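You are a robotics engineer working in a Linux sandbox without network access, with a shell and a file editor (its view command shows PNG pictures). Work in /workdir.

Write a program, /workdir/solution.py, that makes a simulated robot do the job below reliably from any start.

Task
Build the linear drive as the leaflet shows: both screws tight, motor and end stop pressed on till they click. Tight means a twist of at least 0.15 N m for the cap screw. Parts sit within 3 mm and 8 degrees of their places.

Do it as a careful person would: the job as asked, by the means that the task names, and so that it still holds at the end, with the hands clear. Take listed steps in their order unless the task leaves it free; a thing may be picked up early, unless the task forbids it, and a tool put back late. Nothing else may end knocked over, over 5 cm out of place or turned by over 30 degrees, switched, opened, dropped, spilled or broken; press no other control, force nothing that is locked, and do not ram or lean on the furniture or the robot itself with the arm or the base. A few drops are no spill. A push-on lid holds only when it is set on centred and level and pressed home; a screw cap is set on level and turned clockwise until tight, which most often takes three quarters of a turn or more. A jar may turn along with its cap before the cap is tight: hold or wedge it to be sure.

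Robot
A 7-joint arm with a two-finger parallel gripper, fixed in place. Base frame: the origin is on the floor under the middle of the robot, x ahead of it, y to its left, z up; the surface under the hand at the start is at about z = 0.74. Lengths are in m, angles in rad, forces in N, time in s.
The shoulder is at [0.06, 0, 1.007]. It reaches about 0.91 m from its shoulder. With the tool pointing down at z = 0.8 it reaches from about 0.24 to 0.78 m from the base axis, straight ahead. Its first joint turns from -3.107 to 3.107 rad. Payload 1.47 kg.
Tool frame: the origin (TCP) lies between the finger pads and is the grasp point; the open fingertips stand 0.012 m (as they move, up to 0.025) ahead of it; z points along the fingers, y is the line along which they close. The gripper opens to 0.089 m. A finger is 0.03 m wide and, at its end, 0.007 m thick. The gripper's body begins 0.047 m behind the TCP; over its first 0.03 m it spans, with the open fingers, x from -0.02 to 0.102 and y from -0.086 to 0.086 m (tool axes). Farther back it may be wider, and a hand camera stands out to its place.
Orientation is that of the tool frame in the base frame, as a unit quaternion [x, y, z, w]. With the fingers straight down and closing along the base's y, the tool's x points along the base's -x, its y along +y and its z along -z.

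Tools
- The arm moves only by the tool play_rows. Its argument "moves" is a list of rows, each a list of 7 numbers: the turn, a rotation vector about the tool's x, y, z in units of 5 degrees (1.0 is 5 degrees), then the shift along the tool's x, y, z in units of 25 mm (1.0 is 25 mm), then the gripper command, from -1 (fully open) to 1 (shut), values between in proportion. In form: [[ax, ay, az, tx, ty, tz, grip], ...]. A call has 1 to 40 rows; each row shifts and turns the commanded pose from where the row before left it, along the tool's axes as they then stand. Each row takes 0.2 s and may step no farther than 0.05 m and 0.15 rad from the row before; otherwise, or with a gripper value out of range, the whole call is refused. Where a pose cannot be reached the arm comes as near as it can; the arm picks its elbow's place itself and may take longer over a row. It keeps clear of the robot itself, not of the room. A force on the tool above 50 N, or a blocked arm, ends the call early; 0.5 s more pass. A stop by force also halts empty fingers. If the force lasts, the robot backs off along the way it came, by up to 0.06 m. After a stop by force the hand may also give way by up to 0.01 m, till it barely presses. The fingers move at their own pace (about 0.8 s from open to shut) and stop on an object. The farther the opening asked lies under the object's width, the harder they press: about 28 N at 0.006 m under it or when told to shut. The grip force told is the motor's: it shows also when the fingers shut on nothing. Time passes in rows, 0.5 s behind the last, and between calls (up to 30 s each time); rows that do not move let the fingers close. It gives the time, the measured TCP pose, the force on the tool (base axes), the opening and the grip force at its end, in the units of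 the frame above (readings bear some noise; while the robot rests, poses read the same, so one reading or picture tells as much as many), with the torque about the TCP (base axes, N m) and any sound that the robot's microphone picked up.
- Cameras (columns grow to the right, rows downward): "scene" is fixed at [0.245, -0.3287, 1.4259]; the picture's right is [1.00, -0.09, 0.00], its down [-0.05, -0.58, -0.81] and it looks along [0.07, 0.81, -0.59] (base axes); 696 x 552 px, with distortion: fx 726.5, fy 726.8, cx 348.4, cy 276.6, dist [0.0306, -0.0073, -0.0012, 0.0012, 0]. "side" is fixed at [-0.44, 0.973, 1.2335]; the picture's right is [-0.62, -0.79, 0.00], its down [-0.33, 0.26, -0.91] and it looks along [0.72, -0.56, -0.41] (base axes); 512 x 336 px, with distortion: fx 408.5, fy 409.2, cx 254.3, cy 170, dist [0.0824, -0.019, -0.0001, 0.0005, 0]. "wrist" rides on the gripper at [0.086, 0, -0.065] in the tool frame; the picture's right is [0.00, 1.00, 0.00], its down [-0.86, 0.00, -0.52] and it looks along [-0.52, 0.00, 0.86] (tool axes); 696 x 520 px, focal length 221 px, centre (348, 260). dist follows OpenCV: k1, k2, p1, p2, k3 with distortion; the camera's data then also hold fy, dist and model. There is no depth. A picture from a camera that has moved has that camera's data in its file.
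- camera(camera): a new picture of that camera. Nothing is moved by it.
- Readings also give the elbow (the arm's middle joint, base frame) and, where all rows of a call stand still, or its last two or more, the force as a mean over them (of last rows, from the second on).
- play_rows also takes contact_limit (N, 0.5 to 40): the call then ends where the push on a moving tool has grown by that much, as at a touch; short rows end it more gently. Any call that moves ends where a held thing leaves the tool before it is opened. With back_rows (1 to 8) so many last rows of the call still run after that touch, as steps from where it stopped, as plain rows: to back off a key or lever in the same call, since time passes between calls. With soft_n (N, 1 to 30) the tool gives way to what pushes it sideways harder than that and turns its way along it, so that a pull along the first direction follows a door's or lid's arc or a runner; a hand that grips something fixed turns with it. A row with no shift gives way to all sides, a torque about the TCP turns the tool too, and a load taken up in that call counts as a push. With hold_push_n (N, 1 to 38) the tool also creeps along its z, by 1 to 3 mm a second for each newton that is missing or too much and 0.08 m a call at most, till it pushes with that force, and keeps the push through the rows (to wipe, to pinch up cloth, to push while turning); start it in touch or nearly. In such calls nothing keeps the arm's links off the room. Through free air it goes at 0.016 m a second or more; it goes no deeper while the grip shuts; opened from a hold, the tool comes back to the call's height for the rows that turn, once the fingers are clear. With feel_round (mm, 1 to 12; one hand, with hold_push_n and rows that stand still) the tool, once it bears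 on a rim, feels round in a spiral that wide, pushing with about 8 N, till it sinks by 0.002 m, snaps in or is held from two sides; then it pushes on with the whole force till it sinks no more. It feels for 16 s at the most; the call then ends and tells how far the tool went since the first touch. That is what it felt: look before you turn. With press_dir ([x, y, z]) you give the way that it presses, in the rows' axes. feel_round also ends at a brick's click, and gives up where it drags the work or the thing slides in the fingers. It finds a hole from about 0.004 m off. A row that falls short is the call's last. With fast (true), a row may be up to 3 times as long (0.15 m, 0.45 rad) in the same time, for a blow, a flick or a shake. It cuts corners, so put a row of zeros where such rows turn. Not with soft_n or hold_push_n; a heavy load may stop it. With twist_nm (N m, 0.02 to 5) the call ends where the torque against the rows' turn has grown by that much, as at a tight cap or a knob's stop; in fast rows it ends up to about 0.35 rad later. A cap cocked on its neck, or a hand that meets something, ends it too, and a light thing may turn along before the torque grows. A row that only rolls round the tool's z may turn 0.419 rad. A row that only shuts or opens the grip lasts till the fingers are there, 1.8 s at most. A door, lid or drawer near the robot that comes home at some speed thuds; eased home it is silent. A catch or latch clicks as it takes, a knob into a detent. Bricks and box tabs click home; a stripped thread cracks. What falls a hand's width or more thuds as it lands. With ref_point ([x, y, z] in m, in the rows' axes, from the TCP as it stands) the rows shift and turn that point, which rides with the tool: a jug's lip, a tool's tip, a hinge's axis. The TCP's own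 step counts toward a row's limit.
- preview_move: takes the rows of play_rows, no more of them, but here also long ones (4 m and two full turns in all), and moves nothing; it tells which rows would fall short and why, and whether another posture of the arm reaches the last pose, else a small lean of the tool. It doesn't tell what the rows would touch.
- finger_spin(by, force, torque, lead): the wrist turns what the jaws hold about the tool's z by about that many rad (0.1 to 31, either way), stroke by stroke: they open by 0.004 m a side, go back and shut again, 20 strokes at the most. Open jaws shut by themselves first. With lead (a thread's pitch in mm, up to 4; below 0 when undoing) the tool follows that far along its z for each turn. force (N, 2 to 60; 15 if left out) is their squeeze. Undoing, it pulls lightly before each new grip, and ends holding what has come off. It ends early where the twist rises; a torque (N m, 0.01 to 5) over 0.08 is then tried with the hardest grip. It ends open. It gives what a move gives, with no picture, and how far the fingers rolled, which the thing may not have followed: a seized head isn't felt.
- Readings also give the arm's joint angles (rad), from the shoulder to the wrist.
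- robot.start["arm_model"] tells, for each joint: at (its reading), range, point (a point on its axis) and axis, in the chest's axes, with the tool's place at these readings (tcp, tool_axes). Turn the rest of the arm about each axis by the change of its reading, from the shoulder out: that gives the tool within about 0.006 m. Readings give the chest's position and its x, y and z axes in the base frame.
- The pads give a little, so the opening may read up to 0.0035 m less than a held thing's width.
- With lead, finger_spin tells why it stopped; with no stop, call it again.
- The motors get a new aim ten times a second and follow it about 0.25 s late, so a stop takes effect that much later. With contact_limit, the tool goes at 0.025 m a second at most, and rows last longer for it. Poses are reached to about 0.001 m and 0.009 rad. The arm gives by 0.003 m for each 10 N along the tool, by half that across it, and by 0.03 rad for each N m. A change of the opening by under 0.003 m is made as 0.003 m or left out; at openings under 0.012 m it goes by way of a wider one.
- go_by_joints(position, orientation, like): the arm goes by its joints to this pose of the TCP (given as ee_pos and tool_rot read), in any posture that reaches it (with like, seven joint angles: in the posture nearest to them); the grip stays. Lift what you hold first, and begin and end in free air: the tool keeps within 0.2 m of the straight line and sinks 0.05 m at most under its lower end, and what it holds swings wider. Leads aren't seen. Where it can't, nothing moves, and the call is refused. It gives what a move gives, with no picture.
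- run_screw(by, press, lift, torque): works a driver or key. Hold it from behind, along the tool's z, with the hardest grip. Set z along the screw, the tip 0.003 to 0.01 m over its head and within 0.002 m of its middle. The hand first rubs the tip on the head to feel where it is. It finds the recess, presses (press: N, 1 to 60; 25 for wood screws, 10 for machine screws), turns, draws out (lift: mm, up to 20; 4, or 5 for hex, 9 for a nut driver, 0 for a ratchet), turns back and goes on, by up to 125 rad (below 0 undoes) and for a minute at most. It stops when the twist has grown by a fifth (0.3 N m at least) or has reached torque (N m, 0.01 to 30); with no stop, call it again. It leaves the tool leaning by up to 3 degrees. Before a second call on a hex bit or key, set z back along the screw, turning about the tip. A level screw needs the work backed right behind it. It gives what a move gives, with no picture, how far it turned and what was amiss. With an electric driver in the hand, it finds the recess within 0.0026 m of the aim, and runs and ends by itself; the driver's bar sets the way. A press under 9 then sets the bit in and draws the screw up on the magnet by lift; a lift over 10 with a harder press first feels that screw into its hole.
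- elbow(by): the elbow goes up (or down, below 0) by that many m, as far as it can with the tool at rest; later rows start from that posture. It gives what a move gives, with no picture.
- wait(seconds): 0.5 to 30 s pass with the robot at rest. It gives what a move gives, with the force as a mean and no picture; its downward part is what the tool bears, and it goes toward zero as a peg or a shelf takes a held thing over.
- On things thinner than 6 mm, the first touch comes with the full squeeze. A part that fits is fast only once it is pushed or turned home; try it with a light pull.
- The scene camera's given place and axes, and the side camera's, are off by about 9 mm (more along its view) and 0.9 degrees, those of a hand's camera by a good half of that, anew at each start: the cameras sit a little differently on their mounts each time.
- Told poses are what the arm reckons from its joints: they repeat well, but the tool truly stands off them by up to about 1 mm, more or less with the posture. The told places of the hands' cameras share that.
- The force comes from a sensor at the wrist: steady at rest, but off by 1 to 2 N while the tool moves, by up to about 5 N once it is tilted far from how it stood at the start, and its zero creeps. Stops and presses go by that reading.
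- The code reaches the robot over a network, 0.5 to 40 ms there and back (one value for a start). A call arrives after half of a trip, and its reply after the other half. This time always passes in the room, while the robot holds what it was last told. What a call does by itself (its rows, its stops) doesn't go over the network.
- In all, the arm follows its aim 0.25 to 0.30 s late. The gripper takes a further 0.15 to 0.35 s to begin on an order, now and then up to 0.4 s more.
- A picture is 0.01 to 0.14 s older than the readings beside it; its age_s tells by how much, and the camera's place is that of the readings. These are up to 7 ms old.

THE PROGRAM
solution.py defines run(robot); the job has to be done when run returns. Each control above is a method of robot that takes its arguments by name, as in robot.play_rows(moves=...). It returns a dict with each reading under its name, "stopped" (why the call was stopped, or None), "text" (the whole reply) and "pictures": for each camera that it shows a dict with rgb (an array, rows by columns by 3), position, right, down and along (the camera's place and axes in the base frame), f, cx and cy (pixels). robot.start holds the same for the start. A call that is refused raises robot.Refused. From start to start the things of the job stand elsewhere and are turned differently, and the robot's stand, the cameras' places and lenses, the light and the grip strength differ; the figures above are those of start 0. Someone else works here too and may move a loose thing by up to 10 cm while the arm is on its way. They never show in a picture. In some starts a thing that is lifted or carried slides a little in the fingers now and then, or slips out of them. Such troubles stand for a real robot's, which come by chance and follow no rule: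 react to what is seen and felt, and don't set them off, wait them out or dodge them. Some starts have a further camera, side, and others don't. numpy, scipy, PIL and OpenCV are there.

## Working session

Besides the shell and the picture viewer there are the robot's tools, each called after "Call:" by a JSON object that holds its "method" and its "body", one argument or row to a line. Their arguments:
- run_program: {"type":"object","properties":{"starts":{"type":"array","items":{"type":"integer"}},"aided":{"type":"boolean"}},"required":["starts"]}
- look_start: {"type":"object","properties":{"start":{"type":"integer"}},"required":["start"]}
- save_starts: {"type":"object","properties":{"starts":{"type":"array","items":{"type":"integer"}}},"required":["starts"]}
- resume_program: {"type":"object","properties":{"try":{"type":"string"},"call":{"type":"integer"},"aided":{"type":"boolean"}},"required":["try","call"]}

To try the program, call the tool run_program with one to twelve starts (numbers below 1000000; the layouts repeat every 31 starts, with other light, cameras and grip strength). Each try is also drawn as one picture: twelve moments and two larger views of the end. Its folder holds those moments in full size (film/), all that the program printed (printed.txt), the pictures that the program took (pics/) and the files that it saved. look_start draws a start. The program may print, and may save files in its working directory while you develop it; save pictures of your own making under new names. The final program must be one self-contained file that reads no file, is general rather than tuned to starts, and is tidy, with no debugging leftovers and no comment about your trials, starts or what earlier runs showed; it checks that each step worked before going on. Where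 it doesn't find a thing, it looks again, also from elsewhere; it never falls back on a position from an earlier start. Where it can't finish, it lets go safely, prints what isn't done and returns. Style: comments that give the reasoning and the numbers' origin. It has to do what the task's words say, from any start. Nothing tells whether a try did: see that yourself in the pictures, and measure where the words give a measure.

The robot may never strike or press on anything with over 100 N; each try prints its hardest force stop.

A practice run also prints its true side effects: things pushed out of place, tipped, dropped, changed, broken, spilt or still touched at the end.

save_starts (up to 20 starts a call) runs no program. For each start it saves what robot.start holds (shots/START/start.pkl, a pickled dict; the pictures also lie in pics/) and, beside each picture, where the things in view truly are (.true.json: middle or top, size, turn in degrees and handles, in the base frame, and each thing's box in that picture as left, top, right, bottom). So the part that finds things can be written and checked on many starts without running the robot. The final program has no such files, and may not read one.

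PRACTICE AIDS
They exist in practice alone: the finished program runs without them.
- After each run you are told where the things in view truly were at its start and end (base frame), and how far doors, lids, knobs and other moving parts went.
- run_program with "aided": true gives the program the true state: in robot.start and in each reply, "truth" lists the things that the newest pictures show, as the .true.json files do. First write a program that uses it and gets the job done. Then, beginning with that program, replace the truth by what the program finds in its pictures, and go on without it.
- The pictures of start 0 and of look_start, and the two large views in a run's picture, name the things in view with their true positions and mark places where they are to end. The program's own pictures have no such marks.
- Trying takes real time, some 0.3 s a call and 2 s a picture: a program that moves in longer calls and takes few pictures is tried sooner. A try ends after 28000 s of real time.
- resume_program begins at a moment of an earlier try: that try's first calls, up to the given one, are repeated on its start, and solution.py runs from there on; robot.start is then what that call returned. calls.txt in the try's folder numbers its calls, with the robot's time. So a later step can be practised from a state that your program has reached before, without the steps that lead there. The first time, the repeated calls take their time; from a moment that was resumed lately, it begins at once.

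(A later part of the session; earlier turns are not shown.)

```bash
cd /workdir && cat src/d_vision.py
```

```text
# ---------------------------------------------------------------- pictures

# Colours as logarithms against the green bench, which takes out the light's colour and the exposure:
# red over green, blue over green, brightness.
COLOURS = {"bench": (0, 0, 0), "shade": (0.02, 0.02, -0.35), "light": (0.17, 0.11, 0.2), "dark": (0.17, 0.13, -0.85),
           "grey": (0.17, 0.13, -0.3), "blue": (-0.45, 0.63, -0.55), "pale blue": (-0.15, 0.45, -0.45),
           "green": (-0.5, -0.22, -0.3),
           "red": (0.96, 0.07, -0.67), "orange": (0.7, -0.22, -0.2), "yellow": (0.36, -0.85, 0.12),
           "brass": (0.42, -0.48, -0.3)}
# What each paint may look like: bare metal mirrors its surroundings, and paint in the shade is darker.
LOOKS = {"steel": ("light", "grey", "dark"), "light": ("light", "grey"), "dark": ("dark",),
         "brass": ("brass", "yellow"), "orange": ("orange", "red"), "blue": ("blue", "pale blue")}


def camera_pose(picture):
    return pose(picture["position"], turn_of(np.c_[picture["right"], picture["down"], picture["along"]]))


class Shot:
    """A picture with the pose of its camera (x right, y down, z along), which is carrier times mount."""

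    def __init__(self, picture, carrier, mount, hand=()):
        self.carrier, self.mount, self.hand = carrier, mount, list(hand)
        self.focal, self.centre = picture["f"], np.array([picture["cx"], picture["cy"]])
        self.image = cv2.GaussianBlur(picture["rgb"].astype(np.float32), (0, 0), 0.6)
        self.bounds = np.array(self.image.shape[1::-1]) - 1

    @property
    def camera(self):
        return self.carrier @ self.mount

    def project(self, points, camera=None):
        local = apply(inv(self.camera if camera is None else camera), points)
        return local[..., :2] / np.maximum(local[..., 2:], 5 * MM) * self.focal + self.centre

    def mask(self, things):
        """The pixels that these things cover."""
        covered = np.zeros(self.image.shape[:2], np.uint8)
        for thing in things:
            for hull in thing.shape.hulls:
                points = apply(thing.pose, hull)
                points = points[apply(inv(self.camera), points)[:, 2] > 8 * MM]
                if len(points):
                    cv2.fillConvexPoly(covered, cv2.convexHull(np.int32(self.project(points).round())), 1)
        return covered > 0

    def labels(self):
        """For each pixel the number of the nearest of the COLOURS; one more on the hand and the picture's border."""
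        red, green, blue = np.log(self.image + 8).transpose(2, 0, 1)
        colour = np.stack([red - green, blue - green, green], -1)
        greenness = -colour[..., 0] - colour[..., 1]
        bench = colour[(greenness > 0.2) & (greenness < 0.6)]
        colour = (colour - np.median(bench if len(bench) else colour.reshape(-1, 3), 0)) * [1, 1, 0.25]
        known = np.array(list(COLOURS.values())) * [1, 1, 0.25]
        labels = np.argmax(colour @ known.T - (known ** 2).sum(1) / 2, -1).astype(np.uint8)
        labels[cv2.dilate(np.uint8(self.mask(self.hand)), np.ones((9, 9))) > 0] = len(COLOURS)
        labels[[0, -1]] = labels[:, [0, -1]] = len(COLOURS)
        return labels

    def label_at(self, points):
        x, y = np.moveaxis(np.int32(np.clip(self.project(points) + 0.5, 0, self.bounds)), -1, 0)
        return self.labels[y, x]

    def sees(self, points, things):
        """Which of the points lie in the picture with nothing before them."""
        pixels = self.project(points)
        seen = ((pixels > 6) & (pixels < self.bounds - 6)).all(1)
        steps = 0.003 * 1.12 ** np.arange(50)                    # shares of the way to the camera, fine at first
        sight = points[seen, None] + steps[:, None] * (self.camera[:3, 3] - points[seen, None])
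        sight = sight.reshape(-1, 3)
        hidden = (distance(things, sight, MM) < -0.02 * MM) | (distance(self.hand, sight, 2 * MM) < MM)
        seen[seen] = ~hidden.reshape(-1, len(steps)).any(1)
        return seen

    def slopes(self, pixels, normals, offsets):
        """How sharply the colour changes across each edge point, at these offsets along its normal."""
        spots = pixels[:, None] + offsets[:, None] * normals[:, None]
        change = 0
        for along in (-0.8, 0.0, 0.8):
            for across in (-0.6, 0.6):
                where = np.float32(spots + (across * normals + along * normals[:, ::-1] * [1, -1])[:, None])
                change = change + np.sign(across) * cv2.remap(self.image, where, None, cv2.INTER_CUBIC)
        return norm(change, axis=2) / 3


class Edges:
    """The edge points of a thing that one shot shows, and where in the picture they are found."""

    def __init__(self, shot, thing, others):
        self.shot = shot
        points, along = thing.shape.edges(apply(inv(thing.pose), shot.camera[:3, 3]))
        seen = shot.sees(apply(thing.pose, points), [thing, *others])
        self.points, self.along = points[seen], along[seen]

    def lay(self, where):
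        pixels = self.shot.project(apply(where, self.points))
        along = self.shot.project(apply(where, self.points + 0.1 * MM * self.along)) - pixels
        return pixels, unit(along)[:, ::-1] * [1, -1]

    def measure(self, where, reach):
        """Look for the sharpest change within reach pixels across each point; near ones are preferred."""
        pixels, self.normals = self.lay(where)
        offsets = np.arange(-reach, reach + 0.01, 0.25)
        slopes = self.shot.slopes(pixels, self.normals, offsets)
        tops = (slopes[:, 1:-1] >= slopes[:, :-2]) & (slopes[:, 1:-1] >= slopes[:, 2:])
        best = np.argmax(tops * slopes[:, 1:-1] * np.exp(-(offsets[1:-1] / reach) ** 2), 1)
        rows = np.arange(len(best))
        before, top, after = (slopes[rows, best + k] for k in range(3))
        self.offsets = offsets[best + 1] + 0.125 * (before - after) / np.minimum(before - 2 * top + after, -1e-3)
        self.weights = tops[rows, best] * np.clip((top - 5) / 15, 0, 1)      # grain alone gives slopes up to 5
        self.found = pixels + np.clip(self.offsets, -reach, reach)[:, None] * self.normals

    def misses(self, where, mount=None):
        camera = None if mount is None else self.shot.carrier @ mount
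        return ((self.shot.project(apply(where, self.points), camera) - self.found) * self.normals).sum(1) * self.weights

    def scores(self, places):
        """For a stack of poses, how much edge of the right direction lies under the points."""
        pixels = np.float32(self.shot.project(apply(places, self.points)))
        normals = np.float32(self.lay(places[len(places) // 2])[1])
        ahead, behind = (cv2.remap(self.shot.image, pixels + k * normals, None, cv2.INTER_LINEAR) for k in (1, -1))
        return np.tanh(norm(ahead - behind, axis=2) / 40).sum(1)


def grid(*spans):
    return np.stack(np.meshgrid(*spans, indexing="ij"), -1).reshape(-1, len(spans))


def fit(thing, shots, others=(), slide=0.0, turn=0.0, free=(1, 1, 0, 0, 0, 1), pivot=None):
    """Move a thing till its edges lie on the pictures' edges. Tells the share of them that do, and their number.

    free names the shifts and turns to adjust, in the frame pivot (else the base's axes at the thing's middle).
    First the thing is tried on a grid: up to slide along that frame's x and y, and up to turn about its z.
    """
    pivot = pose(thing.middle) if pivot is None else pivot
    free = np.array(free, bool)

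    def moved(by):
        return pivot @ pose(by[..., :3], by[..., 3:]) @ inv(pivot) @ start

    def edges():
        return [e for e in (Edges(shot, thing, others) for shot in shots) if len(e.points) > 5]

    start = thing.pose
    seen = edges()
    if seen and slide:
        pixel = min(norm(e.shot.camera[:3, 3] - thing.middle) / e.shot.focal for e in seen)
        shifts = np.linspace(-slide, slide, 2 * int(np.ceil(slide / pixel / 1.2)) + 1)
        tries = []
        for angle in np.linspace(-turn, turn, 2 * int(np.ceil(turn * thing.shape.size / pixel / 3)) + 1):
            places = moved(grid(shifts, shifts, [0], [0], [0], [angle]))
            score = sum(e.scores(places) for e in seen)
            tries.append((score.max(), places[score.argmax()]))
        thing.pose = start = max(tries, key=lambda pair: pair[0])[1]
        seen = edges()
    if not seen:
        return 0.0, 0

    def misses(values):
        by[free] = values * np.repeat([MM, 2 * MM / thing.shape.size], 3)[free]
        where = moved(by)
        return np.concatenate([e.misses(where) for e in seen] + [values / 10])

    by, values = np.zeros(6), np.zeros(free.sum())
    for reach in (2.5, 2, 1.5, 1.5):
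        for e in seen:
            e.measure(thing.pose, reach)
        values = least_squares(misses, values, loss="cauchy", f_scale=reach / 4, max_nfev=8).x
        misses(values)
        thing.pose = moved(by)
    on_edge = np.concatenate([e.weights * (abs(e.offsets) < 0.8) for e in seen])
    return on_edge.mean(), len(on_edge)


def calibrate(housing, shots, others, slide):
    """Find the camera's true mount: the one with which all shots show the housing in the same place."""
    seen = []
    for shot in shots:
        alone = Thing("housing", housing.pose)
        share, count = fit(alone, [shot], others, slide, slide * 3, free=(1, 1, 1, 0, 0, 1))
        if share > 0.45 and count > 120:
            seen.append(Edges(shot, alone, others))
            seen[-1].measure(alone.pose, 1.5)
    if len(seen) < 4:
        raise Trouble("too few pictures show the housing")
    start, mount = housing.pose, shots[0].mount

    def moved(x):
        return start @ pose([*x[:2] * MM, 0], UP * x[2] * MM), mount @ pose(x[3:6] * MM, x[6:] * MM)

    def misses(x):
        where, mounted = moved(x)
        return np.concatenate([e.misses(where, mounted) for e in seen] + [x / 10])

    values = np.zeros(9)
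    for scale in (3, 0.5, 0.4, 0.4):
        values = least_squares(misses, values, loss="cauchy", f_scale=scale).x
        housing.pose, found = moved(values)
        for shot in shots:
            shot.mount = found
        for e in seen:
            e.measure(housing.pose, 1.5)
    return found


# ---------------------------------------------------------------- finding things

SURE = 1.15                         # a score of find that chance matches don't reach


def looks_like(paint):
    return np.isin(list(COLOURS), LOOKS.get(paint, (paint,)))


@functools.cache
def swatches(shape, up):
    """Spots on a shape and beside it, and for each spot what every colour there speaks for or against the shape."""
    gap = np.clip(shape.size / 12, 2 * MM, 0.012)
    plumb = np.linspace(-1, 1, 41)[:, None] * shape.size * np.array(up)

    def clear(points, offsets):
        return shape.distance((points[:, None] + offsets).reshape(-1, 3)).reshape(len(points), -1).min(1)

    def some(points, count):
        return points[np.random.default_rng(0).permutation(len(points))[:count]]

    on, beside = shape.skin(gap, -0.5 * MM), shape.skin(gap, gap)
    above = clear(on, plumb[21:])                               # walls mirror the bench, so tops count for more
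    on = np.vstack([some(on[above > 0], 24), some(on[abs(above + 0.5 * MM) < 0.1 * MM], 12)])
    beside = some(beside[clear(beside, plumb) > gap / 2], 30)
    paints = np.array([looks_like(paint) for paint in shape.paint(on)])
    votes = np.vstack([(paints - 0.5) / len(on), np.tile(0.5 - paints.any(0), (len(beside), 1)) / len(beside)])
    return np.vstack([on, beside]), np.c_[votes, np.zeros(len(votes))]


def colour_scores(shape, stance, places, shots):
    """How well the colours fit a shape at each place, up to 1: its paint on it, and none of its paints round it."""
    points, votes = swatches(shape, tuple(stance[2, :3].round(1)))
    points = points @ stance[:3, :3].T
    total, weight = 0, 0.1
    for shot in shots:
        labels = shot.label_at(places[:, None] + points)
        share = (labels < len(COLOURS)).mean(1) ** 4 * 0.3 / norm(places - shot.camera[:3, 3], axis=1)
        total, weight = total + votes[np.arange(len(points)), labels].sum(1) * share, weight + share
    return total / weight


def period_of(thing):
    return thing.shape.period if abs(thing.pose[2, 2]) > 0.9 else 2 * np.pi


def stances(name, tilts=(0,)):
    """The ways a thing may rest on the bench, tipped by one of these angles, with its middle over the origin."""
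    found = []
    for tilt in tilts:
        thing = Thing(name, pose(turn=(0, tilt * DEG, 0)))
        lowest = apply(thing.pose, np.vstack(thing.shape.hulls))[:, 2].min()
        rested = shifted(thing.pose, -np.r_[thing.middle[:2], lowest])
        found += [upright((0, 0, 0), yaw) @ rested for yaw in np.arange(0, period_of(thing) + 1e-6, 20 * DEG)]
    return found


def overlaps(thing, others):
    points = apply(thing.pose, thing.shape.skin(thing.shape.size / 8, -0.5 * MM))
    return (distance(others, points, MM) < 0).mean() > 0.15 or any(
        other.name == thing.name and norm(other.middle - thing.middle) < 0.01 for other in others)


def guesses(name, shots, others, centre, radius, ways):
    """The likeliest poses of a thing within radius of centre, by colour alone; the best first."""
    shape = SHAPES[name]
    span = np.arange(-radius, radius, np.clip(shape.size / 10, 2.5 * MM, 0.012))
    places = grid(span, span, [0])
    places = places[norm(places, axis=1) < radius] + [*centre[:2], TABLE]
    # Worth a closer look are only places where most shots show the main paint, and something else beside it.
    votes, voters = 0, 0
    for shot in shots:
        size = int(1.5 * shape.size * shot.focal / (shot.camera[2, 3] - TABLE)) + 1
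        share = cv2.blur(np.float32(np.append(looks_like(shape.solids[0].paint), 0)[shot.labels]), (size, size))
        x, y = np.int32(np.clip(shot.project(places + UP * shape.middle[2]), 0, shot.bounds)).T
        seen = shot.labels[y, x] < len(COLOURS)
        votes, voters = votes + (seen & (abs(share[y, x] - 0.5) < 0.485)), voters + seen
    places = places[votes > 0.5 * voters]
    if shape.size < 0.06:                                       # a small thing may stand on a fixture
        fixtures, floor = [t for t in others if t.fixed and t.name != "leaflet"], places.copy()
        for height in np.arange(0.5, 64) * MM:
            places[distance(fixtures, floor + UP * height, MM) < 0, 2] = TABLE + height + 0.5 * MM
    found = []
    for stance in ways:
        for some in np.array_split(places + stance[:3, 3], len(places) // 3000 + 1):
            scores = colour_scores(shape, stance, some, shots)
            found += [(scores[i], shifted(stance, some[i] - stance[:3, 3])) for i in np.argsort(-scores)[:200]]
    chosen = []
    for score, where in sorted(found, key=lambda pair: -pair[0])[:1500]:
        thing = Thing(name, where)
        points = apply(where, shape.hulls[0])
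        if all(norm(points - apply(other.pose, shape.hulls[0]), axis=1).mean() > shape.size / 3
               for _, other in chosen) and not overlaps(thing, others):
            chosen.append((score, thing))
            if len(chosen) == 5:
                break
    return chosen


def settle(thing, shots, others, slide=4 * MM, spin=False):
    """Fit a roughly placed thing to the three nearest shots that show it. With spin, every yaw is tried."""
    shape, period = thing.shape, period_of(thing)
    shots = [s for s in shots if (s.label_at(apply(thing.pose, shape.hulls[0])) < len(COLOURS)).mean() > 0.4]
    shots = sorted(shots, key=lambda shot: norm(shot.camera[:3, 3] - thing.middle))[:3]
    tries = []
    for yaw in np.arange(0, period, np.pi if shape.size > 0.1 else np.pi / 6) if spin and period else (0,):
        trial = Thing(thing.name, upright(thing.middle, yaw) @ pose(-thing.middle) @ thing.pose)
        share, count = fit(trial, shots, others, slide, min(period / 2, 15 * DEG), free=(1, 1, 0, 0, 0, period > 0))
        tries.append((share * count / (count + 10), trial.pose))
    share, thing.pose = max(tries, key=lambda pair: pair[0])
    return share


def find(name, shots, others, centre, radius, ways=None):
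    """The best match among a thing's likeliest places, and its score up to 2: colours and edges count alike."""
    best = 0.0, None
    found = guesses(name, shots, others, centre, radius, ways or stances(name))
    for colour, thing in found:
        if colour > max(0.6 * found[0][0], 0.1):
            share = settle(thing, shots, others, max(4 * MM, thing.shape.size / 12), thing.shape.size > 0.1)
            if colour + share > best[0] and not overlaps(thing, others):
                best = colour + share, thing
    if best[1] and best[1].shape.size < 0.1:
        settle(best[1], shots, others, 2 * MM, spin=True)
    return best
```

```bash
cd /workdir && cat src/e_bench.py
```

```text
# ---------------------------------------------------------------- getting about, looking and gripping

YAWS = np.arange(0, 360, 15)
PAD = 15.5                          # half the width of a finger pad, mm
SLACK = 10 * MM                     # how much wider than a part the fingers stand while they come and go
SQUEEZE = 7 * MM                    # they press with their full force from 6 mm under a part's width


class Grip:
    """Ways to hold a part of that width (mm): tool poses in its frame, for all these yaws and leans (degrees).

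    The pads' lowest corner stands height over the part's foot, and ahead mm from the upright line through x; unless
    told, so far that this line enters the pads bite mm higher up. The first lean is the best liked.
    """

    def __init__(self, width, height, leans, yaws=YAWS, x=0.0, ahead=None, bite=4.0):
        self.width = width * MM
        yaw, lean = grid(yaws, leans).T * DEG
        side = np.where(lean > 0, -1, 1)
        ahead = np.minimum(PAD, bite / np.tan(abs(lean) + 1e-6)) if ahead is None else ahead
        turned = tool_pose((0, 0, 0), yaw, lean)
        corner = turned[:, :3, 0] * PAD * side[:, None] + turned[:, :3, 2] * fingertip(self.width) / MM
        self.tools = shifted(turned, ([x, 0, height] + (side * ahead)[:, None] * heading(yaw) - corner) * MM)
        self.dislike = 0.6 * abs(lean - lean[0])


@functools.cache
def hand_points(opening):
    """Points on the hand, and the berth each needs: none at the fingertips, 5 mm from the knuckles on."""
    points = np.vstack([hand_shape(opening).skin(0.01), hand_shape(opening).rims[0]])
    return points, np.interp(points[:, 2], [-0.03, 0.01], [5 * MM, 0])


class Bench:
    """What stands where, and how the hand gets about among it."""

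    def __init__(self, robot):
        self.robot, self.arm = robot, Arm(robot)
        self.told_mount = self.mount = inv(self.arm.pose) @ camera_pose(robot.start["pictures"]["wrist"])
        self.things = [Thing("robot", pose([*self.arm.pivots[0][:2], TABLE]))]
        self.things[0].fixed = True
        self.floor = 0.95                           # till the bench has been seen: over the spindle's top
        self.held = self.hold = self.hold_seen = None

    def others(self, *these):
        return [thing for thing in self.things if thing not in these]

    # -- room for the hand

    def clearance(self, tools, joints, opening, skip=(), laden=False):
        """For a stack of tool poses, the room at the fingertips and the room round all else; below 0 it collides."""
        points, berth = hand_points(round(opening / MM))
        if laden and self.held:
            load = apply(self.hold, self.held.shape.skin(self.held.shape.size / 10))
            points, berth = np.vstack([points, load]), np.r_[berth, np.zeros(len(load))]
        things, points = self.others(*skip), apply(tools, points)
        room = distance(things, points.reshape(-1, 3), 0.035).reshape(len(tools), -1) - berth
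        height = points[..., 2] - self.floor - berth
        room = np.minimum(room, np.where(berth > 0, height, np.where(height > 0, 1, -1)))
        # The wrist and forearm, as balls of 6 cm radius from the flange to the elbow.
        pivots = self.arm.chain(joints)[1]
        balls = np.concatenate([apply(tools, [[0, 0, -0.2], [0, 0, -0.24]]),
                                np.linspace(pivots[:, 5], pivots[:, 3], 6, axis=1)], 1)
        links = np.minimum(distance([t for t in things if t.name != "robot"], balls.reshape(-1, 3), 0.1),
                           balls[..., 2].ravel() - TABLE + 0.01).reshape(len(tools), -1).min(1) - 0.06
        return room[:, berth == 0].min(1), np.minimum(room[:, berth > 0].min(1), links)

    def rate(self, tools, opening, rise, skip=()):
        """What it costs to come down to each of these poses from rise above, and the joint angles there."""
        flat = tools.reshape(-1, 4, 4)
        _, first, back = np.unique(flat.round(4) + 0.0, axis=0, return_index=True, return_inverse=True)
        joints, cost = self.arm.solve(flat[first])
        heights = np.linspace(0, rise, int(rise / 0.04) + 2)
        for height in heights:
            alive = np.flatnonzero(np.isfinite(cost))
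            for some in np.array_split(alive, len(alive) // 40 + 1) if len(alive) else ():
                raised = shifted(flat[first[some]], UP * height)
                angles, strain = self.arm.solve(raised, joints[some])
                room = np.array(self.clearance(raised, angles, opening, skip))
                crowding = (np.clip(1 - room / 0.012, 0, 1) ** 2).sum(0)
                cost[some] += np.where(room.min(0) > 0, (strain + crowding) / len(heights), np.inf)
        back = back.reshape(tools.shape[:-2])
        return cost[back], joints[back]

    def above(self, tool, joints, level):
        """The pose over this one with all of the hand above level, drawn in if need be; and its joint angles."""
        points = hand_points(round(self.arm.width / MM))[0]
        if self.held:
            points = np.vstack([points, apply(self.hold, np.vstack(self.held.shape.hulls))])
        lift = max(level - apply(tool, points)[:, 2].min(), 0)
        inward = np.outer([0, 0.03, 0.06, 0.1, 0.15, -0.04], -heading(self.arm.bearing(tool[:3, 3])))
        tools = shifted(tool, UP * lift + inward)
        angles, cost = self.arm.solve(tools, joints)
        best = np.argmax(np.isfinite(cost))
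        return (tools[best], angles[best]) if lift and np.isfinite(cost[best]) else (tool, joints)

    def travel(self, target, joints, lowest=0.8):
        """Go up, over by the joints, and stop above the target: on the lowest way that keeps 2 cm of room."""
        arm, routes = self.arm, []
        tidy = arm.solve(arm.pose[None], arm.joints)[0][0]
        for level in lowest + np.array([0, 0.04, 0.08, 0.12, 0.17, 0.22, 0.28]):
            (up, first), (over, last) = self.above(arm.pose, tidy, level), self.above(target, joints, level)
            swing = np.linspace(first + arm.joints - tidy, last, 24)
            room = np.min(self.clearance(arm.chain(swing)[0], swing, arm.width, laden=True))
            for low, high, angles in ((arm.pose, up, first), (target, over, last)):
                shaft = shifted(low, np.linspace(0, (high - low)[:3, 3], 8))
                tight = np.min(self.clearance(shaft, np.tile(angles, (8, 1)), arm.width, laden=True), 0)
                room = room if tight.min() > min(tight[0], 4 * MM) - 2 * MM else min(room, tight.min())
            routes.append((room, up, last))
            if room > 0.02:
                break
        room, up, last = max(routes, key=lambda route: route[0])
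        if room < 4 * MM:
            raise Trouble("no free way for the hand")
        if norm((up - arm.pose)[:3, 3]) > MM:
            self.expect(arm.line(up))
        # In short hops, the arm stays near the way that was checked.
        hops = int(abs(last - arm.joints)[:6].max() / 1.3) + 1
        for angles in np.linspace(arm.joints, last, hops + 1)[1:]:
            try:
                self.expect(arm.jump(angles))
            except self.robot.Refused as refusal:
                raise Trouble("the arm finds no way") from refusal
        arm.play([np.zeros(6)])

    @staticmethod
    def expect(stopped):
        if stopped:
            raise Trouble(stopped)

    # -- looking

    def shoot(self, picture=None):
        picture = picture or self.robot.camera(camera="wrist")["pictures"]["wrist"]
        # The camera's axes are told with one more digit than the tool's turn.
        tool = self.arm.pose = pose(self.arm.pose[:3, 3], turn_of(camera_pose(picture) @ inv(self.told_mount)))
        return Shot(picture, tool, self.mount, [Thing("hand", tool, hand_shape(round(self.arm.width / MM)))])

    def views(self, point, reach, count, leans=(5, 30, -15), seen=()):
        """Shots of a point from reach away, from directions that differ; the point lies clear of the fingers."""
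        yaw, lean = grid(YAWS, leans).T * DEG
        tools = tool_pose((0, 0, 0), yaw, lean)
        tools = shifted(tools, point - apply(tools, apply(self.mount, [[0, -0.2 * reach, reach]]))[:, 0])
        eyes = (tools @ self.mount)[:, :3, 3]
        sight = np.linspace(point, eyes, 24, axis=1)[:, 4:]
        cost, joints = self.rate(tools, self.arm.width + 0.02, 0.03)
        cost += 2 * (distance(self.things, sight.reshape(-1, 3), 0.01) < 5 * MM).reshape(len(tools), -1).any(1)
        shots = []
        while len(shots) < count and np.isfinite(cost).any():
            alike = sum(np.exp(-(norm(eyes - s.camera[:3, 3], axis=1) / (0.7 * reach)) ** 2) for s in [*seen, *shots])
            best = np.argmin(cost + 0.08 * abs(joints - self.arm.joints).max(1) + 1.5 * alike)
            cost[best] = np.inf
            with contextlib.suppress(Trouble):
                shots.append(self.view(tools[best], joints[best]))
        return shots

    def view(self, tool, joints):
        self.travel(tool, joints)
        if norm((tool - self.arm.pose)[:3, 3]) > 0.01:
            self.expect(self.arm.line(tool))
        return self.shoot()

    def notice_moves(self, shot):
        """Follow loose things that are no longer where they were; they are moved by 10 cm at the most."""
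        for thing in self.things:
            if thing.fixed:
                continue
            others = self.others(thing)
            if (norm(thing.middle - shot.camera[:3, 3]) < 0.4
                    and shot.sees(apply(thing.pose, thing.shape.hulls[0]) + UP * MM, others).mean() > 0.9
                    and colour_scores(thing.shape, thing.pose, thing.pose[None, :3, 3], [shot])[0] < 0.1):
                score, found = find(thing.name, [shot], others, thing.middle, 0.12)
                if score > SURE:
                    thing.pose = found.pose

    # -- gripping

    def pick(self, thing, grip, tool, joints, lift=0.03):
        """Take a thing, with the tool at that pose in its frame. It is measured anew on the way down."""
        arm, planned, others = self.arm, thing.pose @ tool, self.others(thing)
        arm.grip(grip.width + SLACK)
        self.travel(shifted(planned, UP * 0.05), joints, max(0.86, planned[2, 3] + 0.06))
        shots = [self.shoot()]
        self.notice_moves(shots[0])
        if norm((thing.pose @ tool - planned)[:3, 3]) > 0.01 or not np.isfinite(
                self.rate(planned[None], arm.opening, 0.05, [thing])[0][0]):
            raise Trouble("things have moved")
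        self.expect(arm.line(shifted(planned, UP * 0.05)))
        shots.append(self.shoot())
        if settle(thing, shots, others, 5 * MM) < 0.45:
            raise Lost(f"the {thing.name} is not where it was")
        target = thing.pose @ tool
        self.expect(arm.home_in(shifted(target, UP * 0.045)))
        arm.line(target, 5 * MM, contact_limit=4)
        if arm.pose[2, 3] - target[2, 3] > 2 * MM:
            arm.rise(0.05)
            raise Lost(f"the fingers met something on their way to the {thing.name}")
        arm.grip(grip.width - SQUEEZE)
        shot = self.shoot()
        # The pads give, so the opening reads up to 3.5 mm under the width.
        if not -4.5 * MM < arm.width - grip.width < 2 * MM:
            arm.grip(grip.width + SLACK)
            arm.rise(0.05)
            raise Lost(f"the fingers did not close on the {thing.name}")
        # The fingers have drawn the thing to their middle; the picture tells what is left of that.
        hold = inv(arm.pose) @ thing.pose
        thing.pose = arm.pose @ shifted(hold, [0, -(hold @ inv(inv(tool)))[1, 3], 0])
        across = pose(thing.middle, turn_of(arm.pose @ pose(turn=(0, 0, np.pi / 2))))
        fit(thing, [shot], others, free=(1, 0, 0, 0, 0, 0), pivot=across)
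        self.things.remove(thing)
        self.held, self.hold = thing, inv(arm.pose) @ thing.pose
        self.hold_seen = self.see_hold(shot, 0)[1]
        self.expect(arm.rise(lift, 0.01))

    def see_hold(self, shot, slide):
        """How well the held thing is seen, and its pose in the hand. Between the pads it can only slide and swing."""
        seen = Thing(self.held.name, shot.carrier @ self.hold)
        between = pose(shot.carrier[:3, 3], turn_of(shot.carrier @ pose(turn=(np.pi / 2, 0, 0))))
        share, _ = fit(seen, [shot], self.things, slide, min(slide * 20, 0.3 * slide / seen.shape.size), pivot=between)
        return share, inv(shot.carrier) @ seen.pose

    def check_hold(self, shot):
        """Follow the held thing if it has slid. Only the change since the grip counts, so errors of sight cancel."""
        share, seen = self.see_hold(shot, 8 * MM)
        if share < 0.35:
            raise Trouble(f"the {self.held.name} has shifted in the fingers")
        corners = np.vstack(self.held.shape.hulls)
        if norm(apply(seen, corners) - apply(self.hold_seen, corners), axis=1).max() > 1.2 * MM:
            self.hold, self.hold_seen = seen @ inv(self.hold_seen) @ self.hold, seen

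    def let_go(self):
        thing, self.held = self.held, None
        thing.pose = self.arm.pose @ self.hold
        self.things.append(thing)
        self.arm.grip(self.arm.width + SLACK)
        return thing
```

```bash
cd /workdir && cat src/f_job.py
```

```text
# ---------------------------------------------------------------- the job

ANY_LEAN = (0, 20, 35, -20, -38)
OVER_SPINDLE = (-38, -30, -46)      # leans at which the spindle passes behind the hand
# How each part is held to build it in ...
GRIPS = {
    "black bearing": Grip(35, 6, (0, 12, -12), bite=2),
    "gear": Grip(33.8, 14, (0, 15, 30, -15), bite=2),
    "pinion": Grip(19.6, 15, (0, 12, -12), bite=2),
    "spindle": Grip(16, 142, (0, 15, 30)),
    "cover": Grip(44.6, 5.7, (0,), np.arange(0, 360, 5), x=PINION_AXIS),
    "screw": Grip(13, 13.8, (0, 15, 30, -15), bite=2),
    "key": Grip(18, 89, (0,), (0, 180)),
    "orange bearing": Grip(42, 1.5, OVER_SPINDLE),
    "ring": Grip(46, 1.5, OVER_SPINDLE),
    "far half nut": Grip(30, 3, OVER_SPINDLE, (180,), ahead=9),
    "near half nut": Grip(30, 3, OVER_SPINDLE, (0,), ahead=20),
    "carriage": Grip(40, 22.5, OVER_SPINDLE, bite=2),
    "motor": Grip(37.2, 50, (0, -15, -30, 15)),
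    "end stop": Grip(26, 5, (0, 15, 30, -15, -30)),
}
# ... and to move it to a better place first.
SHIFTING_GRIPS = {
    "black bearing": [Grip(35, 1.5, ANY_LEAN)],
    "gear": [Grip(33.8, 14, ANY_LEAN, bite=2)],
    "pinion": [Grip(19.6, 14, ANY_LEAN, bite=2)],
    "cover": [Grip(51.4, 6, ANY_LEAN, x=SPINDLE_AXIS, bite=2)],
    "screw": [Grip(13, 13.8, ANY_LEAN, bite=2)],
    "orange bearing": [Grip(42, 1.5, ANY_LEAN)],
    "ring": [Grip(46, 1.5, ANY_LEAN)],
    "half nut": [Grip(30, 4, ANY_LEAN, (0, 180), bite=8), Grip(15, 4, ANY_LEAN, (90, 270), x=7.5, bite=8)],
    "carriage": [Grip(40, 22.5, ANY_LEAN, bite=2)],
    "motor": [Grip(37.2, 50, ANY_LEAN)],
    "end stop": [Grip(26, 3, ANY_LEAN)],
}
LOOSE = ("cover", "gear", "motor", "ring", "carriage", "end stop", "pinion", "orange bearing", "black bearing",
         "half nut", "half nut", "screw", "screw")
# The first round of pictures: the camera's place in the housing's frame, yaw from the arm's bearing, lean.
SURVEY = [(-0.3, -0.15, 70, 15), (-0.3, 0.08, 0, 25), (-0.1, 0.1, 20, 25), (-0.1, -0.12, 110, 0), (0, -0.02, 0, 25),
          (0.1, -0.12, -110, 0), (0.1, 0.1, -20, 25), (0.3, 0.08, 0, 25), (0.3, -0.15, -70, 15), (0, -0.17, 0, 30)]
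SPINDLE_TOP, HOUSING_TOP = 192, 55                  # mm over the bench, with the spindle in and with the dowels
NUDGES = [(0, 0, 0)] + [r * MM * heading(a) for r, n in ((0.9, 5), (1.8, 7)) for a in np.arange(n) * 4 * np.pi / n + r]


def seats(x, y, z, yaws=YAWS):
    """Poses in the housing's frame, in mm over the bench and degrees."""
    return upright(np.array([x, y, z]) * MM, np.array(yaws) * DEG)


class Job(Bench):
    def __init__(self, robot):
        super().__init__(robot)
        self.housing = self.guide = None
        self.built = []

    def the(self, name):
        return next(thing for thing in self.things if thing.name == name)

    def add(self, thing, fixed=False):
        thing.fixed = fixed
        self.things.append(thing)
        return thing

    # -- finding everything

    def high_view(self, place, turn, lean):
        """A shot from high over a place, or as near to it as the arm reaches; none if it can't."""
        bearing = self.arm.bearing(place)
        tool = tool_pose((0, 0, 1.0), bearing + turn * DEG, lean * DEG)
        places = place - np.outer(np.arange(12) * 0.02, heading(bearing))
        tools = shifted(tool, (places - apply(tool, self.mount[:3, 3])) * [1, 1, 0])
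        cost, joints = self.rate(tools, self.arm.width, 0)
        best = np.argmax(np.isfinite(cost))
        with contextlib.suppress(Trouble):
            return [self.view(tools[best], joints[best])] if np.isfinite(cost[best]) else []
        return []

    def find_housing(self):
        """In the pictures of the start, else by swinging the arm round."""
        pictures, shoulder = self.robot.start["pictures"], self.arm.pivots[0]
        bearing = self.arm.bearing(self.arm.pose[:3, 3])
        first = [[self.shoot(pictures["wrist"])], [Shot(pictures["scene"], camera_pose(pictures["scene"]), np.eye(4))]]
        later = (self.high_view(shoulder + 0.42 * heading(bearing + turn), 0, 25) for turn in (0, 0.6, -0.6, 1.2, -1.2))
        for shots in itertools.chain(first, later):
            score, found = find("housing in its nest", shots, [], shoulder, 0.8) if shots else (0, None)
            if score > 0.9:
                return Thing("housing", found.pose)
        raise Trouble("the housing is nowhere to be seen")

    def survey(self):
        housing = self.housing = self.guide = self.find_housing()
        self.arm.grip(0)
        shots = self.high_view(housing.middle, 0, 25)
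        settle(housing, shots, [], 0.03, spin=True)
        ends = [apply(housing.pose, (x, y, 0)) for x, y, *_ in (SURVEY[0], SURVEY[-2])]
        for x, y, turn, lean in SURVEY[::1 if np.argmin(norm(ends - self.arm.pose[:3, 3], axis=1)) == 0 else -1]:
            shots += self.high_view(apply(housing.pose, (x, y, 0)), turn, lean)
        self.mount = calibrate(housing, shots, [], 0.016)
        self.built = [self.add(housing, True)]
        self.add(Thing("nest", housing.pose), True)
        facing = [upright((0, 0, 0), yaw_of(housing.pose) + turn * DEG) for turn in range(-30, 31, 6)]
        score, leaflet = find("leaflet", shots, self.things, apply(housing.pose, (0, 0.3, 0)), 0.3, facing)
        if score > 0.9:
            self.add(leaflet, True)
        for name, height in (("key", 4), ("spindle", 5)):       # each stands on the plate of its stand
            stand = self.add(self.locate(f"{name} stand", shots), True)
            self.add(Thing(name, shifted(stand.pose, UP * height * MM)), True)
        for name in LOOSE:
            self.add(self.locate(name, shots))
        self.floor = TABLE
        # Near and slanted shots tell a shift of the camera from a turn of it.
        close = self.views(apply(housing.pose, (0, 0, 0.046)), 0.15, 6, (5, 35, -25))
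        self.mount = calibrate(housing, close + shots, self.others(housing), 3 * MM)
        for thing in self.others(housing):
            if thing.name in LOOSE or "stand" in thing.name:
                settle(thing, close + shots, self.others(thing), 2 * MM)
        self.overview = shots

    def locate(self, name, shots):
        score, found = find(name, shots, self.things, self.housing.middle, 0.55,
                            stances(name, (0, 85) if name == "screw" else (0,)))
        if score < 0.9:
            raise Trouble(f"the {name} is nowhere to be seen")
        return found

    def look_again(self, thing):
        """Find a thing that isn't where it was believed to be."""
        self.things.remove(thing)
        shots = self.views(np.r_[thing.middle[:2], TABLE], 0.27, 2, (25, 5))
        score, found = find(thing.name, shots, self.things, thing.middle, 0.15,
                            stances(thing.name, (0, 85) if thing.name == "screw" else (0,)))
        if score > 0.9:
            thing.pose = found.pose
        self.things.append(thing)

    def align(self, shots):
        """The housing has a millimetre of play in its nest: follow it, and with it all that is built in."""
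        seen = Thing(self.guide.name, self.guide.pose)
        others = self.others(self.guide) + ([Thing(self.held.name, self.arm.pose @ self.hold)] if self.held else [])
        share, count = fit(seen, shots, others, 1.5 * MM)
        change = seen.pose @ inv(self.guide.pose)
        if share > 0.5 and count > 100 and norm(seen.middle - self.guide.middle) < 2.5 * MM:
            for thing in self.built:
                thing.pose = change @ thing.pose

    # -- one part

    def plan(self, thing, grip, goals, rise):
        """The best way to hold a thing and the goal to set it at, with the joint angles for both; or None."""
        opening = grip.width + SLACK
        take, take_joints = self.rate(thing.pose @ grip.tools, opening, 0.05, [thing])
        useful = np.flatnonzero(np.isfinite(take))
        if not len(useful):
            return None
        put, put_joints = self.rate(goals[:, None] @ grip.tools[useful], opening, rise, [thing])
        cost = put + (take + grip.dislike)[useful] + 0.08 * abs(put_joints - take_joints[useful]).max(2)
        goal, way = np.unravel_index(np.argmin(cost), cost.shape)
        return (useful[way], goal, take_joints[useful[way]], put_joints[goal, way]) if np.isfinite(cost.min()) else None

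    def free_spots(self, thing):
        """Places on the bench with room round them, the roomiest first."""
        spots = apply(self.housing.pose, grid(np.arange(-0.36, 0.37, 0.02), np.arange(-0.2, 0.17, 0.02), [0]))
        reach = norm((spots - self.arm.pivots[0])[:, :2], axis=1)
        room = distance(self.others(thing), spots + UP * 3 * MM, 0.2) - norm(thing.shape.high[:2])
        rim = spots[:, None] + 0.06 * heading(np.arange(8) * np.pi / 4)
        on_bench = np.any([shot.label_at(rim) < 2 for shot in self.overview], 0).all(1)
        worth = np.minimum(room, 0.07) - 0.3 * abs(reach - 0.5) - 0.03 * norm(spots - thing.middle, axis=1)
        chosen = []
        for i in np.argsort(-worth):
            if room[i] > 0.012 and on_bench[i] and all(norm(spots[i] - other) > 0.05 for other in chosen):
                chosen.append(spots[i])
        return chosen[:10]

    def shift(self, thing, grip, goals, rise):
        """Set a thing down where, and turned so that, it can be taken the way its goal asks for."""
        opening = grip.width + SLACK
        put = self.rate(goals[:, None] @ grip.tools, opening, rise, [thing])[0].min(0) + grip.dislike
        if not np.isfinite(put).any():
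            raise Trouble(f"the hand has no room at the {thing.name}'s place")
        for spot in self.free_spots(thing):
            places = upright(spot, YAWS * DEG)
            then = (self.rate(places[:, None] @ grip.tools[np.isfinite(put)], opening, 0.05, [thing])[0]
                    + put[np.isfinite(put)]).min(1)
            places = places[then < then.min() + 0.3]
            for other in SHIFTING_GRIPS.get(thing.name, ()) if len(places) else ():
                if plan := self.plan(thing, other, places, 0.03):
                    way, goal, take_joints, put_joints = plan
                    self.pick(thing, other, other.tools[way], take_joints)
                    return self.set_down(places[goal], put_joints)
        raise Trouble(f"the {thing.name} can't be reached")

    def set_down(self, place, joints):
        hover = shifted(place @ inv(self.hold), UP * 0.03)
        self.travel(hover, joints)
        self.notice_moves(self.shoot())
        self.expect(self.arm.line(hover))
        self.arm.rise(-0.032, 2 * MM, contact_limit=3)
        self.let_go().pose = place
        self.arm.rise(0.05)

    def axis_at(self, height):
        """How far the leaning spindle is off its place at that height."""
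        spindle = self.the("spindle").pose
        return spindle[:3, 2] * [1, 1, 0] * (height - spindle[2, 3])

    def insert(self, seat, entry, short=0.0, threaded=False):
        """Lower the held part by feel to short mm over its seat; where it meets its mate, entry mm up, go slowly.

        If it catches on an edge it is lifted off and tried again a little to the side.
        """
        arm, goal = self.arm, self.housing.pose @ seat
        height = apply(arm.pose @ self.hold, (0, 0, 0))[2] - goal[2, 3]

        def tool(height, nudge):
            lean = self.axis_at(goal[2, 3] + height) if threaded and height > (entry + 4) * MM else 0
            return shifted(goal, UP * height + nudge + lean) @ inv(self.hold)

        for nudge in NUDGES:
            self.expect(arm.home_in(tool(height, nudge), self.hold[:3, 3], contact_limit=12))
            slow = (entry + 4) * MM
            if height < slow + 2 * MM or not (arm.line(tool(slow, nudge), 5 * MM, contact_limit=4)
                                              or arm.home_in(tool(slow, nudge), self.hold[:3, 3], contact_limit=6)):
                arm.rise(tool((short - 1.5) * MM, nudge)[2, 3] - arm.pose[2, 3], 2 * MM, contact_limit=5)
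            height = arm.pose[2, 3] - tool(0, nudge)[2, 3]
            if height < (short + 1.5) * MM:
                return
            self.expect(arm.rise(3 * MM))
            self.check_hold(self.shoot())
            height += 3 * MM
        raise Trouble(f"the {self.held.name} won't go home")

    def install(self, name, places, entry, grip=None, short=0.0, threaded=False, finish=None):
        """Fetch a part and build it in at one of these places; what goes wrong is put right and tried again."""
        grip, arm = GRIPS[grip or name], self.arm
        top = (SPINDLE_TOP + 8 if threaded else HOUSING_TOP + 12) * MM
        rise = max(top - places[0, 2, 3], (entry + 12) * MM)
        for _ in range(8):
            goals = shifted(self.housing.pose @ places, UP * short * MM)
            loose = [t for t in self.things if t.name == name and t not in self.built]
            plans = [(thing, self.plan(thing, grip, goals, rise)) for thing in loose]
            thing, plan = next((pair for pair in plans if pair[1]), plans[0])
            try:
                if not plan:
                    self.shift(thing, grip, goals, rise)
                    continue
                way, goal, take_joints, put_joints = plan
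                self.pick(thing, grip, grip.tools[way], take_joints, 0.055 if name == "spindle" else 0.03)
                hover = shifted(self.housing.pose @ places[goal] @ inv(self.hold), UP * rise)
                self.travel(hover, put_joints)
                if norm((hover - arm.pose)[:3, 3]) > 3 * MM:
                    self.expect(arm.line(hover))
                shot = self.shoot()
                self.check_hold(shot)
                self.align([shot])
                self.insert(places[goal], entry, short, threaded)
                if finish:
                    finish()
                self.let_go()
                shots = [self.shoot()]
                arm.rise(rise + 0.01, 5 * MM, contact_limit=8)
                shots.append(self.shoot())
                thing.pose, thing.fixed = self.housing.pose @ places[goal], True
                self.built.append(thing)
                self.inspect(thing, shots)
                return thing
            except Trouble as trouble:
                self.recover(thing, trouble)
        raise Trouble(f"the {name} is not in")

    def inspect(self, thing, shots):
        self.align(shots)
        seen = Thing(thing.name, thing.pose)
        share, count = fit(seen, shots, self.others(thing), 3 * MM, free=(1, 1, 1, 0, 0, thing.shape.period > 0))
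        return share, seen

    def recover(self, thing, trouble):
        if self.held:
            raise trouble
        if isinstance(trouble, Lost):
            self.look_again(thing)

    def click_home(self, force):
        """Press the held part on till its catch is heard."""
        arm = self.arm
        arm.heard = ""
        for push in (force, force + 6):
            if "snap" not in arm.heard:
                arm.play([np.zeros(6)] * 15, hold_push_n=push)
        arm.play([np.zeros(6)] * 10, hold_push_n=1)
        if "snap" not in arm.heard:
            raise Trouble(f"the {self.held.name} has not clicked")

    # -- the steps of the leaflet

    def gears(self):
        gear = self.install("gear", seats(SPINDLE_AXIS, 0, 22), 3)
        self.measure_gear(gear, 2)
        # A gap of the pinion must meet the gear's nearest tooth; the gear has twice as many.
        local = inv(self.housing.pose) @ gear.pose
        tooth = wrap(yaw_of(local), np.pi / 14) + local[1, 3] / 0.035
        self.install("pinion", seats(PINION_AXIS, 0, 22, (np.arange(14) + 0.5) * 360 / 14 - 2 * tooth / DEG), 12)

    def measure_gear(self, gear, count):
        shots = self.views(gear.middle, 0.17, count, (20, 5))
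        self.align(shots)
        settle(gear, shots, self.others(gear), 3 * MM)
        return shots

    def spindle(self):
        gear = self.the("gear")
        shots = self.measure_gear(gear, 2)
        hub = Thing("gear hub", gear.pose)
        settle(hub, shots, self.others(gear), MM, spin=True)
        flats = yaw_of(inv(self.housing.pose) @ hub.pose) / DEG
        self.install("spindle", seats(SPINDLE_AXIS, 0, 12, flats + np.arange(0, 360, 60)), 34)
        self.measure_spindle()

    def measure_spindle(self):
        """Till the upper bearing is in, the spindle leans by a degree or so about its foot."""
        spindle = self.the("spindle")
        shots = self.views(apply(spindle.pose, (0, 0, 0.15)), 0.2, 2, (5, 20))
        self.align(shots)
        seen = Thing("spindle", spindle.pose)
        fit(seen, shots, self.others(spindle), 4 * MM, free=(1, 1, 0, 1, 1, 0))
        spindle.pose = pose(spindle.pose[:3, 3], np.cross(UP, unit(apply(seen.pose, (0, 0, 0.18)) - spindle.pose[:3, 3])))

    def cover(self):
        self.guide = self.install("cover", seats(0, 0, 46.7, [0]), 8, threaded=True)

    def screws(self):
        screws = [self.install("screw", seats(*hole, 46), 6) for hole in SCREW_HOLES]
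        key = self.the("key")
        grip = GRIPS["key"]
        way, _, take_joints, _ = self.plan(key, grip, key.pose[None], 0.05)
        self.pick(key, grip, grip.tools[way], take_joints, 0.055)
        home = key.pose
        for screw in screws:
            self.tighten(screw)
        hover = shifted(home @ inv(self.hold), UP * 0.055)
        self.travel(hover, take_joints)
        self.expect(self.arm.line(hover))
        self.check_hold(self.shoot())
        self.insert(inv(self.housing.pose) @ home, 40)
        self.let_go()
        self.arm.rise(0.05)
        self.measure_spindle()

    def tighten(self, screw):
        """The key's handle swings round with the wrist, so the wrist starts from the middle of its range."""
        arm = self.arm
        head = apply(screw.pose, (0, 0, 0.021))
        tools = tool_pose(head - UP * -self.hold[2, 3], arm.bearing(head) + np.array([0.0, 0.5, -0.5]))
        cost, joints = self.rate(shifted(tools, UP * 6 * MM), arm.width, 0.03)
        tool = tools[np.argmin(cost)]
        self.travel(shifted(tool, UP * 0.03), joints[np.argmin(cost)])
        self.expect(arm.line(shifted(tool, UP * 0.03)))
        self.check_hold(self.shoot())
        for _ in range(9):
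            tip = self.hold[:3, 3]
            self.expect(arm.home_in(shifted(tool, head + UP * 5 * MM - apply(tool, tip)), tip, contact_limit=8))
            stopped = arm.note(self.robot.run_screw(by=60, press=10, lift=5, torque=0.3)) or ""
            # The thread's pitch is 1.25 mm, and the head is down after 7 mm.
            head[2] = max(head[2] - (arm.reply.get("turned") or 0) / (2 * np.pi) * 1.25 * MM, screw.pose[2, 3] + 0.014)
            arm.rise(head[2] + 8 * MM - apply(arm.pose, tip)[2], 3 * MM)
            if "twist" in stopped:
                screw.pose = shifted(screw.pose, -UP * 7 * MM)
                return
        raise Trouble("a screw is not tight")

    def half_nuts(self):
        self.install("half nut", seats(SPINDLE_AXIS, 4, 78, [90]), 2, "far half nut", threaded=True)
        self.install("half nut", seats(SPINDLE_AXIS, -2, 78, [-90]), 2, "near half nut", threaded=True)
        arm, nuts = self.arm, [t for t in self.built if t.name == "half nut"]
        tools = self.housing.pose @ seats(SPINDLE_AXIS, 0, 78, [0])[0] @ Grip(30, 2, OVER_SPINDLE, (0, 180)).tools
        arm.grip(0.052)
        cost, joints = self.rate(tools, 0.052, 0.12, nuts)
        tool = tools[np.argmin(cost)]
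        self.travel(shifted(tool, UP * 0.12), joints[np.argmin(cost)])
        self.expect(arm.home_in(shifted(tool, UP * 0.12)))
        self.expect(arm.line(tool, 5 * MM, contact_limit=4))
        for opening in (0.038, 0.032, 0.024):
            arm.grip(opening)
        self.shoot()
        arm.grip(0.04)
        arm.rise(0.12, 5 * MM, contact_limit=8)
        for nut, yaw in zip(nuts, (90, -90)):
            nut.pose = self.housing.pose @ seats(SPINDLE_AXIS, 0, 78, [yaw])[0]

    def steps(self):
        return [
            ("finding the parts", self.survey),
            ("the black bearing", lambda: self.install("black bearing", seats(SPINDLE_AXIS, 0, 11), 5)),
            ("the gears", self.gears),
            ("the spindle", self.spindle),
            ("the cover", self.cover),
            ("the screws", self.screws),
            ("the orange bearing", lambda: self.install("orange bearing", seats(SPINDLE_AXIS, 0, 56), 17, short=6,
                                                        threaded=True)),
            ("the ring", lambda: self.install("ring", seats(SPINDLE_AXIS, 0, 68), 5, threaded=True)),
            ("the half nuts", self.half_nuts),
            ("the carriage", lambda: self.install("carriage", seats(SPINDLE_AXIS, 0, 78, (0, 180)), 26, threaded=True)),
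            ("the motor", lambda: self.install("motor", seats(PINION_AXIS, 0, 37), 15, short=1,
                                               finish=lambda: self.click_home(25))),
            ("the end stop", lambda: self.install("end stop", seats(SPINDLE_AXIS, 0, 179), 13, short=10, threaded=True,
                                                  finish=lambda: self.click_home(20))),
        ]


def run(robot):
    job = Job(robot)
    steps = job.steps()
    for number, (_, step) in enumerate(steps):
        try:
            step()
        except Trouble as trouble:
            print(f"Stopped: {trouble}. Not done:", ", ".join(name for name, _ in steps[number:]))
            return
    print("The linear drive is built.")
```

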